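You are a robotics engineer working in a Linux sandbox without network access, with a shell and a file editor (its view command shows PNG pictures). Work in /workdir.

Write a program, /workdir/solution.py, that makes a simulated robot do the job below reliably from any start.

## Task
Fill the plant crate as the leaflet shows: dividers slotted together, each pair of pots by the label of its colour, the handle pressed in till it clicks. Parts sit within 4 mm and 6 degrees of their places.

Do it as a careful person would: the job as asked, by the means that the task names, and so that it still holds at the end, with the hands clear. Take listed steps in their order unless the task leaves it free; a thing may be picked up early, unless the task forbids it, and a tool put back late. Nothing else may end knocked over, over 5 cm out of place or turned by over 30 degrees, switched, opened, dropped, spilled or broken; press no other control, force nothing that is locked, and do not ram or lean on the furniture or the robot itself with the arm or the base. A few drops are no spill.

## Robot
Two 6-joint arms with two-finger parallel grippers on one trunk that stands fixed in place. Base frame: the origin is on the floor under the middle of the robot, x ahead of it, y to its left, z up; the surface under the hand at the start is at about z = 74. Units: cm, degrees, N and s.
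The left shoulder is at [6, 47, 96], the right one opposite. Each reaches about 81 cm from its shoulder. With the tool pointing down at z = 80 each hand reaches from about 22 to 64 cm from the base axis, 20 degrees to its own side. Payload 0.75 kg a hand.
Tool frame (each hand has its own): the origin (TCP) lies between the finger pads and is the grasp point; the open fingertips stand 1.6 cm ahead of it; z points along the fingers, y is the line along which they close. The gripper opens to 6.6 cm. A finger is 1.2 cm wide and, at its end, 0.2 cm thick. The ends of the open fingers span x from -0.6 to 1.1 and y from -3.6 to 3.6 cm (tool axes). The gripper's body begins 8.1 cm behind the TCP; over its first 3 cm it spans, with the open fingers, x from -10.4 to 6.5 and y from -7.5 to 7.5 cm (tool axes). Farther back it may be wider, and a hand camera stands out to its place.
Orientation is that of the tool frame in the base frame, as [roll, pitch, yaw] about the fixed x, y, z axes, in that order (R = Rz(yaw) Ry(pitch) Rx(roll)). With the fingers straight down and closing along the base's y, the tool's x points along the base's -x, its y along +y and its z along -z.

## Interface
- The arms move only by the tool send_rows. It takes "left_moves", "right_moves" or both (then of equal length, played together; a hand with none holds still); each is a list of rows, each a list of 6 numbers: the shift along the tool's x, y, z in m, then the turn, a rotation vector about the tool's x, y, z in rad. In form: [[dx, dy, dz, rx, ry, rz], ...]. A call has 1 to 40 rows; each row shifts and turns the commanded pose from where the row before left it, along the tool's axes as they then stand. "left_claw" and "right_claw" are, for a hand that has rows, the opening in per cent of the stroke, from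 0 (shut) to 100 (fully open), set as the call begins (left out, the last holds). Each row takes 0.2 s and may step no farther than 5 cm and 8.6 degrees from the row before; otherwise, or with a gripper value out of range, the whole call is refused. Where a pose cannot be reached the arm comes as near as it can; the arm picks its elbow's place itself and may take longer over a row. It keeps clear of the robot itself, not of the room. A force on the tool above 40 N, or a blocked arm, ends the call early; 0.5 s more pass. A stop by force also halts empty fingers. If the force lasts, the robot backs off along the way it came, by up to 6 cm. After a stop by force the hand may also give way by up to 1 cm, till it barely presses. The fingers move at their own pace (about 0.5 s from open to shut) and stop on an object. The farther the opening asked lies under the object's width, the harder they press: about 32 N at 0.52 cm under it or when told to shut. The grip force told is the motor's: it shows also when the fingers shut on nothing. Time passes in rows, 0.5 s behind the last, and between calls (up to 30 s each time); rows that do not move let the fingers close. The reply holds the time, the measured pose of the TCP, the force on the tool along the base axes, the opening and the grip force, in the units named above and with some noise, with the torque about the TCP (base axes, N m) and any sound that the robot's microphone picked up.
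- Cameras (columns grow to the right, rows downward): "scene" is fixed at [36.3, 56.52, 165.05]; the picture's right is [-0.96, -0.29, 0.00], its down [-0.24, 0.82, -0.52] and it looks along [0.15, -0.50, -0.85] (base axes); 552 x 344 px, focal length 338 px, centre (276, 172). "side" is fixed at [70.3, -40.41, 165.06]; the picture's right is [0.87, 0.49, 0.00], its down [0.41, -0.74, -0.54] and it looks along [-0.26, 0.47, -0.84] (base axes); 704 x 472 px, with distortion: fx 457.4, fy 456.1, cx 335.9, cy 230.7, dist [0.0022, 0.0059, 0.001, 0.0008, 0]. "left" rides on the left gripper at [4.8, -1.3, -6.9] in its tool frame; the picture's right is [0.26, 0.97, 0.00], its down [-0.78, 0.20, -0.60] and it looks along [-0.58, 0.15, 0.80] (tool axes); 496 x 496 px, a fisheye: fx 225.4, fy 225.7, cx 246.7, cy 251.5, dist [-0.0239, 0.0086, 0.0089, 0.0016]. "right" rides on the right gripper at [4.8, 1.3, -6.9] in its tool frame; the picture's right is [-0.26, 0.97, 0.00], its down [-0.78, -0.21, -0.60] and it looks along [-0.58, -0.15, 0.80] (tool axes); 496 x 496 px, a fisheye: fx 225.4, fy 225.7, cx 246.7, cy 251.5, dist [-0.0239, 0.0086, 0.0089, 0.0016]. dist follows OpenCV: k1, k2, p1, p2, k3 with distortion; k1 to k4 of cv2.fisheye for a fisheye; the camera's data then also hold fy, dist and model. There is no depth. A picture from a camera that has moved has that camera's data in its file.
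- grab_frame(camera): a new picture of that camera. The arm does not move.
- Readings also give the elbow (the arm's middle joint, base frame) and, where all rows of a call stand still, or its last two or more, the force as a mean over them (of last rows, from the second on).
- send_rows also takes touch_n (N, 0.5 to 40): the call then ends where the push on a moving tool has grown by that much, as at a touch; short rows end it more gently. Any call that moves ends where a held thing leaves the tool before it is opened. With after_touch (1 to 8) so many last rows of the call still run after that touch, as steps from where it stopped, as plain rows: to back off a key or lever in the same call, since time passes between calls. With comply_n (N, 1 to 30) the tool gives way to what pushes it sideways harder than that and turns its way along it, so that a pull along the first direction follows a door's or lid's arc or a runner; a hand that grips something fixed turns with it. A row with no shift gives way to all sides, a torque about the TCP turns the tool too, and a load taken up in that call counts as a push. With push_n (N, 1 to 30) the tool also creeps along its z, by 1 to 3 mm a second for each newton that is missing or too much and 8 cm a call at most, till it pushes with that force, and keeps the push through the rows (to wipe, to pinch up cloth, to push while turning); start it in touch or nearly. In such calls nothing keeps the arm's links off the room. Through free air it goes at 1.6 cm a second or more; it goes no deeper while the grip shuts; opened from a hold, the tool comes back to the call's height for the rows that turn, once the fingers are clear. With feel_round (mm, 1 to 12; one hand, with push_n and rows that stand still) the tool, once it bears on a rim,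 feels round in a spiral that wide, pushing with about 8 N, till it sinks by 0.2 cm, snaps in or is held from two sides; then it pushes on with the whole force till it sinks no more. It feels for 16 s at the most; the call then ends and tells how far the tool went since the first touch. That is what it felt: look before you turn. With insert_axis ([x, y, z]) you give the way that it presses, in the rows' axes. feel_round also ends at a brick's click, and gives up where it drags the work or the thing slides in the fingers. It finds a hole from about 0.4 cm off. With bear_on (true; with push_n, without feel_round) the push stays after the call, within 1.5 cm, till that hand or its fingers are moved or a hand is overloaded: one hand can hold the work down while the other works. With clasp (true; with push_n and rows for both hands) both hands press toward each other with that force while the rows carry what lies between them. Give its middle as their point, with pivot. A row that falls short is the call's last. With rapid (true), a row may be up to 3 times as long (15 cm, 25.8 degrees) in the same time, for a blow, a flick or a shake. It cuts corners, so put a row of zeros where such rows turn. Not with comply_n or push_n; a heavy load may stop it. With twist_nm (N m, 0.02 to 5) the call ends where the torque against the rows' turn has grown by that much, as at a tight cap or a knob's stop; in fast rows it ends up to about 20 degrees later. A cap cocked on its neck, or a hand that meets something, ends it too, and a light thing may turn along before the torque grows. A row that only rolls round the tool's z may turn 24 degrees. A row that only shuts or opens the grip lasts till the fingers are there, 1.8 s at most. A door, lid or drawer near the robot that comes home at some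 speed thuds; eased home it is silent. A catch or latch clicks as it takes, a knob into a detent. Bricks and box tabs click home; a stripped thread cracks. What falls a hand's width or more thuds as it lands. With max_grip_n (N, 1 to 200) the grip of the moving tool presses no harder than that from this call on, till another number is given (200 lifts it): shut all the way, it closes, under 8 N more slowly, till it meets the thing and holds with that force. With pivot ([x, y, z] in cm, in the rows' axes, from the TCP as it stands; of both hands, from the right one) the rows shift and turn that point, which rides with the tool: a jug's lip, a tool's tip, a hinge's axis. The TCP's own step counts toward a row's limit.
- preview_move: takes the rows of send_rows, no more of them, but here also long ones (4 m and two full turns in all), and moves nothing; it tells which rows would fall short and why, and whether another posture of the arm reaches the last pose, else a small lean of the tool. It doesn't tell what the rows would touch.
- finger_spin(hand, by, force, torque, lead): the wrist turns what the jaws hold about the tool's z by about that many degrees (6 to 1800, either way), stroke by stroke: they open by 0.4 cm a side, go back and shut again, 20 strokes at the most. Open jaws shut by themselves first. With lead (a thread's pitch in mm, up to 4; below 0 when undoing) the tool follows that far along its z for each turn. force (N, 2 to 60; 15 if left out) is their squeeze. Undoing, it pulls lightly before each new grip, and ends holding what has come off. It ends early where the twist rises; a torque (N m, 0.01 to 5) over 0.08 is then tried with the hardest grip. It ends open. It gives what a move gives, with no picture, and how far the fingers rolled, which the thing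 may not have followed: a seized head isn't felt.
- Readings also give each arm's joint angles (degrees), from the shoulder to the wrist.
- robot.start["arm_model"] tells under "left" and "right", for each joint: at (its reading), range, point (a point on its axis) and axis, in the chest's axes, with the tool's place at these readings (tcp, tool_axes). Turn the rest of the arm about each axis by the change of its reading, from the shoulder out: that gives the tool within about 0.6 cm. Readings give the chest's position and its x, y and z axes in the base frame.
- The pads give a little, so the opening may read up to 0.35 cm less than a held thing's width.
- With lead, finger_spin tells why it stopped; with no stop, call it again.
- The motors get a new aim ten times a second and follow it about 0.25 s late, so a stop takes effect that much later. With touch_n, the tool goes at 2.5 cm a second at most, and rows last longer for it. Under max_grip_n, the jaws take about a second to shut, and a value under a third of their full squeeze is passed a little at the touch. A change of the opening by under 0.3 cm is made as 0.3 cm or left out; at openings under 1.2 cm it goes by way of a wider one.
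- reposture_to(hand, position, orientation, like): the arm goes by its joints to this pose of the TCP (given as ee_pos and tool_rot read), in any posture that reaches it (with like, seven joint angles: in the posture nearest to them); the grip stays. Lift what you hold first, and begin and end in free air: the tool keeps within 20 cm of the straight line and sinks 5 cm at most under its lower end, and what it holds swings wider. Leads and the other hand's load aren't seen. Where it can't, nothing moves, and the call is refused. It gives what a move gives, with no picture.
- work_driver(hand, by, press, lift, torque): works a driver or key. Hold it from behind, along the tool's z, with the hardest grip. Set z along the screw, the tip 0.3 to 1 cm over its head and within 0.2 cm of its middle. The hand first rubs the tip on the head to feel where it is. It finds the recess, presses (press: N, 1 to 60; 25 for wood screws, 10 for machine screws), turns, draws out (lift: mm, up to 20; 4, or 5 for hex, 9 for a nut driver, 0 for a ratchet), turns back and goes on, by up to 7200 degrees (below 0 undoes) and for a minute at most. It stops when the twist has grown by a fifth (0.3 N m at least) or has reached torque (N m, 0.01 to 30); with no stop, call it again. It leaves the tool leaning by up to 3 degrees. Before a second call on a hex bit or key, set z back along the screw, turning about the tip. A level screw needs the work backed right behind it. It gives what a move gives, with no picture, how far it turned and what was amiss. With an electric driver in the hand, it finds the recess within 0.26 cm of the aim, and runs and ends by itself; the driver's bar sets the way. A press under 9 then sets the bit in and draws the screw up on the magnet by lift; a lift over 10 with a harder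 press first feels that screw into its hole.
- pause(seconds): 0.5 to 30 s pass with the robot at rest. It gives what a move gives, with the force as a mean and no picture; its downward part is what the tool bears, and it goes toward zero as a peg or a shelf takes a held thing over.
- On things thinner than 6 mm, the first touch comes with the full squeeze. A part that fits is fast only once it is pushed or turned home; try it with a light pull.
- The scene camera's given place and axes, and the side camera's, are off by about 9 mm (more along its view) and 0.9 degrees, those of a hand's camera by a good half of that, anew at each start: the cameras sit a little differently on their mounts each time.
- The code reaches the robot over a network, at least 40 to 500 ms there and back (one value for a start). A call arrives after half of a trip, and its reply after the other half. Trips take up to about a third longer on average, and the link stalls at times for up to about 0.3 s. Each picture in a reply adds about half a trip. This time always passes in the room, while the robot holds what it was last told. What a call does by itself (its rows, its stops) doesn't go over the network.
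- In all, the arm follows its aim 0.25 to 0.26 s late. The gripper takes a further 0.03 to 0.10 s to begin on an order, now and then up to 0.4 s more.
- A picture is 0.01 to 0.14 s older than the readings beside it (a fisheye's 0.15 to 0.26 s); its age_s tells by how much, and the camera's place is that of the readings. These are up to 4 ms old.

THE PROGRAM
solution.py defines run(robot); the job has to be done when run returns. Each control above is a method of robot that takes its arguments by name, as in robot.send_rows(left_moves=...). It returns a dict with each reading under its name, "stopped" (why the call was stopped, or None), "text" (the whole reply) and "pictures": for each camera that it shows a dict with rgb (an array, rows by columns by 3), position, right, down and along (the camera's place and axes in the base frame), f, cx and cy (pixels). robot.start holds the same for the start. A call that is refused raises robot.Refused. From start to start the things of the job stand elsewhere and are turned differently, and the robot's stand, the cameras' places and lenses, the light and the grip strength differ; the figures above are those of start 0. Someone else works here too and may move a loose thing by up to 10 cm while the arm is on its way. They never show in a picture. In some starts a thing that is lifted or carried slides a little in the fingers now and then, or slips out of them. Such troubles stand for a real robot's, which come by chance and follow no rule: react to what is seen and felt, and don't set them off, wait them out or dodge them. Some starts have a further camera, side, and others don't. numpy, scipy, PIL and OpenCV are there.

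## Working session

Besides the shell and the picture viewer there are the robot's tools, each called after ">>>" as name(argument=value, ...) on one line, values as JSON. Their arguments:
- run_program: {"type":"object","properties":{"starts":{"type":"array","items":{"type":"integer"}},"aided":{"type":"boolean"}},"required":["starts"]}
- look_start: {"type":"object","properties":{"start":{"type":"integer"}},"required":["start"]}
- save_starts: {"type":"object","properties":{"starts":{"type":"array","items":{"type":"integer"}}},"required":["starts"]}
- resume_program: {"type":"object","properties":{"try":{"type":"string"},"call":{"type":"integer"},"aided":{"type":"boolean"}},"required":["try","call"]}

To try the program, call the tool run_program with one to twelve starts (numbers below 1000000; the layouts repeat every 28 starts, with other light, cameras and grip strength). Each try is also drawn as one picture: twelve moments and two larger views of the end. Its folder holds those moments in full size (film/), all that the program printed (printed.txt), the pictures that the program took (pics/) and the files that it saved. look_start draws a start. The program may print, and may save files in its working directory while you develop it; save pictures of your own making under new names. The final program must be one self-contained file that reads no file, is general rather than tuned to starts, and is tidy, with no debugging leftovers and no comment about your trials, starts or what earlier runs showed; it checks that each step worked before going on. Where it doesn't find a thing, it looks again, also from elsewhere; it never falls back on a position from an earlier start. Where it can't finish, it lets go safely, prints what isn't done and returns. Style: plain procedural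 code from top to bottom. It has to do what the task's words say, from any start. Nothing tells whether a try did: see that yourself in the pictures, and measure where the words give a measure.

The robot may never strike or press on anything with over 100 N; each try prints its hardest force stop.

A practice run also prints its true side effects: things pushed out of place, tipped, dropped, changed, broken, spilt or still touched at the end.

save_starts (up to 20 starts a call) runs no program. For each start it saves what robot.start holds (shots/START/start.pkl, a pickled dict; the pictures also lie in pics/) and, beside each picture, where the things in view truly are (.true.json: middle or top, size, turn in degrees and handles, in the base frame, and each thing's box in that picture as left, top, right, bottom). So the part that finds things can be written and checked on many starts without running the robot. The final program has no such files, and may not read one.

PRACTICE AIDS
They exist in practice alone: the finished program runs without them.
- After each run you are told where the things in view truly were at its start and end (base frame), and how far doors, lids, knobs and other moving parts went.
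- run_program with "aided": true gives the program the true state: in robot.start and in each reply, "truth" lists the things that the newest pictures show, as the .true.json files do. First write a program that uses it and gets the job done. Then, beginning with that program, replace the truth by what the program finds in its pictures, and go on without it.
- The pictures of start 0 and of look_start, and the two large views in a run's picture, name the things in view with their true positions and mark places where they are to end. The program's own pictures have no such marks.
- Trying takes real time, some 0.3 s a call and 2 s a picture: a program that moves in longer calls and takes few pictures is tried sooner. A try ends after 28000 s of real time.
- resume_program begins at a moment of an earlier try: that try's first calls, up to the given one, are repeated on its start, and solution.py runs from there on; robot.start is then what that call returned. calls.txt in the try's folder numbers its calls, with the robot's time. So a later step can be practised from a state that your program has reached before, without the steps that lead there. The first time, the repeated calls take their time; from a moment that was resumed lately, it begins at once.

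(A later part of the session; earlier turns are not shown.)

```bash
cd /workdir && grep -v "^  look" runs/027_start3/log.txt | grep -v "pot?" | cut -c1-130 | tail -n +14; echo; tail -22 runs/027_start21/log.txt | cut -c1-150; echo; tail -5 runs/027_start0/log.txt
```

```text
   gap 1.04
crate at [ 0.14  0.37  0.    0.   -0.    0.59]
STAGE 1 done at None checkpoint 23
   grasp miss [ 0.37 -0.3   0.75  0.08  0.18 -0.22]
   gap 0.31
checkpoint 32
   hover 0 [-2.32  0.15  4.16 -1.32  0.18  6.9 ]
   tipped [  0.18   1.53 -11.23   0.43   1.54 -12.79] crate [ 0.23  1.   -0.27]
   lowered [-0.9   1.84  2.33 -0.68  1.84  1.92]
   lowered [ 0.28  1.45  0.73 -0.65  1.46 -0.16]
first short divider seated [-1.4   0.07 -0.1   0.07  0.48 -0.7 ] 0.73
STAGE 2 done at None checkpoint 44
   grasp miss [-1.07 -0.24 -2.22  0.16  0.28 -0.22]
   gap 0.31
checkpoint 53
   hover 0 [-3.15 -0.6   6.8  -2.37 -0.6   6.96]
   tipped [ -0.71   0.82 -11.08  -0.54   0.82 -11.48] crate [ 0.49  0.85 -0.11]
   lowered [-1.    1.23  1.06 -1.38  1.23  0.84]
second short divider seated [-1.27 -0.72  0.34 -0.38  0.17 -0.36] 0.77
STAGE 3 done at None checkpoint 63
   grasp miss [ 0.9  -0.41  1.23  0.11 -0.32 -0.11]
   gap 0.28
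checkpoint 72
   hover 0 [ 3.44 -0.47  4.03  1.71 -0.38  9.61]
   tipped [  0.63   1.03 -11.91  -0.12   1.04 -10.36] crate [-1.03 -1.62  0.31]
   lowered [ 0.6  -0.45 -0.22  0.11 -0.45  0.57]
long divider seated [ 1.14 -0.54  0.43 -0.4  -1.48 -0.14] 0.95
STAGE 4 done at None checkpoint 82
   grasp miss [ 0.2  -0.1   1.47 -0.13  0.03 -0.15]
   gap 4.41
   held? 1 0.56
   held? 3 0.56
   held? 8 0.58
   held? 1 0.48
   held? 3 0.48
   held? 8 0.2
   pot over [ 1.71 -0.65  6.84]
pot 2 seated [ 1.28  0.42  0.68  0.31 -0.35 -0.16] 0.64
checkpoint 96
   grasp miss [ 1.62 -0.15 -0.19 -0.15 -0.16 -0.19]
   gap 4.43
   held? 1 0.54
   held? 3 0.55
   held? 8 0.53
   pot over [-0.26 -0.98  5.27]
pot 4 seated [ 1.33  0.46 -0.42  0.1  -0.03 -0.1 ] 0.75
checkpoint 109
   grasp miss [ 1.6  -0.12  0.42  0.04 -0.14 -0.23]
   gap 4.42
   held? 1 0.56
   held? 3 0.56
   held? 8 0.57
   pot over [-0.54 -0.82  4.41]
pot 1 seated [ 1.48 -0.4   0.47  0.14 -0.27  0.07] 0.75
checkpoint 122
   grasp miss [ 2.24 -0.58  1.71  0.04 -0.36  0.03]
   gap 4.42
   pot over [ 0.16 -0.66  4.  ]
pot 3 seated [ 0.68 -0.71  1.17  0.05 -0.19 -0.07] 0.88
checkpoint 137
   grasp miss [ 2.53  1.02  0.3  -0.17 -0.16 -0.11]
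   gap 4.41
   pot over [-0.02 -0.93  4.38]
pot 5 seated [ 2.49  0.48  0.5   0.23 -0.52 -0.17] 0.84
checkpoint 150
   grasp miss [ 2.6  -0.47  0.55  0.08 -0.43 -0.26]
   gap 4.44
   pot over [ 0.77 -1.39  3.67]
pot 6 seated [ 0.66 -0.09  0.77  0.15 -0.11 -0.16] 0.88
checkpoint 164
STAGE 5 done at None checkpoint 164
   grasp miss [-0.56 -0.35 -0.51  0.33 -0.04  0.1 ]
   gap 0.18
checkpoint 174
   hover 0 [ 2.32 -0.51  7.25]
   tipped [  0.08  -0.63 -13.48] crate [-0.22  0.29 -0.11]
   lowered [ 0.75 -2.84  0.11]
label 2 seated [ 0.52 -2.84  0.38 -1.02 -0.16 -0.07] 0.85
STAGE 6 done at None checkpoint 184
   grasp miss [-0.35  0.79 -0.19 -0.13  0.06  0.05]
   gap 0.18
checkpoint 193
   hover 0 [ 1.53 -0.14  5.25]
   tipped [ -0.77  -0.59 -11.56] crate [-0.07  0.16 -0.19]
   lowered [ 0.55 -0.61  0.4 ]
label 3 seated [ 0.14 -0.54 -1.15 -0.88 -3.12  0.1 ] 0.61
STAGE 7 done at None checkpoint 203
   grasp miss [ 0.03 -0.02 -0.46  0.34  0.16  0.09]
   gap 0.18
checkpoint 212
   hover 0 [2.32 2.76 3.26]
   tipped [ 2.42 -4.71  0.19] crate [-0.07 -0.3   0.01]
   hover 1 [3.29 2.16 5.17]
   tipped [ -0.12  -0.49 -11.26] crate [-0.12  0.05 -0.07]
   lowered [0.06 1.15 1.27]
label 1 seated [0.16 1.11 1.8  0.58 0.18 0.73] 0.88
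STAGE 8 done at None checkpoint 228
   grasp miss [-0.12 -0.19  0.3   0.02 -0.15 -0.32]
   gap 1.68
checkpoint 237
   hover 0 [-0.48  0.73  5.36  0.19  0.73  5.33]
   down [ -0.63   0.56 -12.2    0.19   0.56 -11.77]
   lowered [ 0.41 -0.84  0.66  0.2  -0.84  1.43]
handle seated [-0.    0.37  1.46 -0.02 -0.19 -0.04] 0.88
checkpoint 251
   press 12 [-1.    1.7  -3.3   0.68  0.58 -0.09] [-8.6, 12.9, 5.9] 1.09
  KEY 258 heard snap
   press 18 [-0.9   2.5  -4.8   0.7   0.48 -0.07] [1.4, -0.5, 13.5] 1.16
handle pressed [ 0.49 -0.52 -0.1  -0.3  -0.25  0.06] snap
STAGE 9 done at None checkpoint 262

  look 94 l:board 21/21 l:crate 175/181 l:long 67/79 r:board 108/112 r:crate 153/213 r:long 184/228
checkpoint 94
  look 96 l:board 32/33 l:crate 166/172 l:long 65/79
   hover 0 [ 1.7  -1.46  5.26  0.71 -1.43  8.58]
  look 99 l:board 18/18 l:crate 162/168 l:long 68/77 r:board 98/104 r:crate 124/213 r:long 180/216
   tipped [ 0.78  0.03  1.7   1.67  0.22 -7.13] crate [ 0.94 -1.55  0.03]
  look 102 l:board 25/25 l:crate 163/168 l:long 64/77
   hover 1 [ 2.42 -1.39  4.62  1.85 -1.35  8.63]
  look 105 l:board 16/16 l:crate 142/148 l:long 54/63 r:board 98/102 r:crate 165/215 r:long 171/191
   tipped [ -0.96   2.08 -13.27   0.16   2.09 -15.02] crate [ 0.38 -1.68 -0.11]
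  look 107 l:board 13/13 l:crate 128/139 l:long 46/54
   lowered [ 0.01  2.37  2.77  1.13  2.41 -1.09]
  look 109 l:board 13/13 l:crate 128/139 l:long 43/52
   lowered [ 0.19  2.12  2.17  1.54  2.14 -0.32]
  look 111 l:board 14/14 l:crate 124/137 l:long 38/51
   lowered [ 0.1   2.42  2.23  1.96  2.47 -1.81]
  look 113 l:board 12/12 l:crate 124/136 l:long 42/52
   lowered [ 0.03  2.55  2.38  1.32  2.6  -1.46]
  look 115 l:board 14/14 l:crate 127/135 l:long 37/48
   lowered [ 0.05  2.45  2.18  1.02  2.47 -0.54]
  look 117 l:board 14/14 l:crate 124/135 l:long 38/50
   lowered [-0.27  2.96  2.65  1.56  3.01 -1.31]

  look 12 r:board 65/80 r:crate 172/206
  pot? [ -9. -39.] 0.69 0.82 [ -8.81 -38.16   2.21] 1.0
pot 6 [ -8.81 -38.16   0.01] 1.0 [93.  0.  0.]
STAGE 0 done at None checkpoint 12
  look 14 r:board 103/150 r:crate 285/368 r:pot 9/79
```

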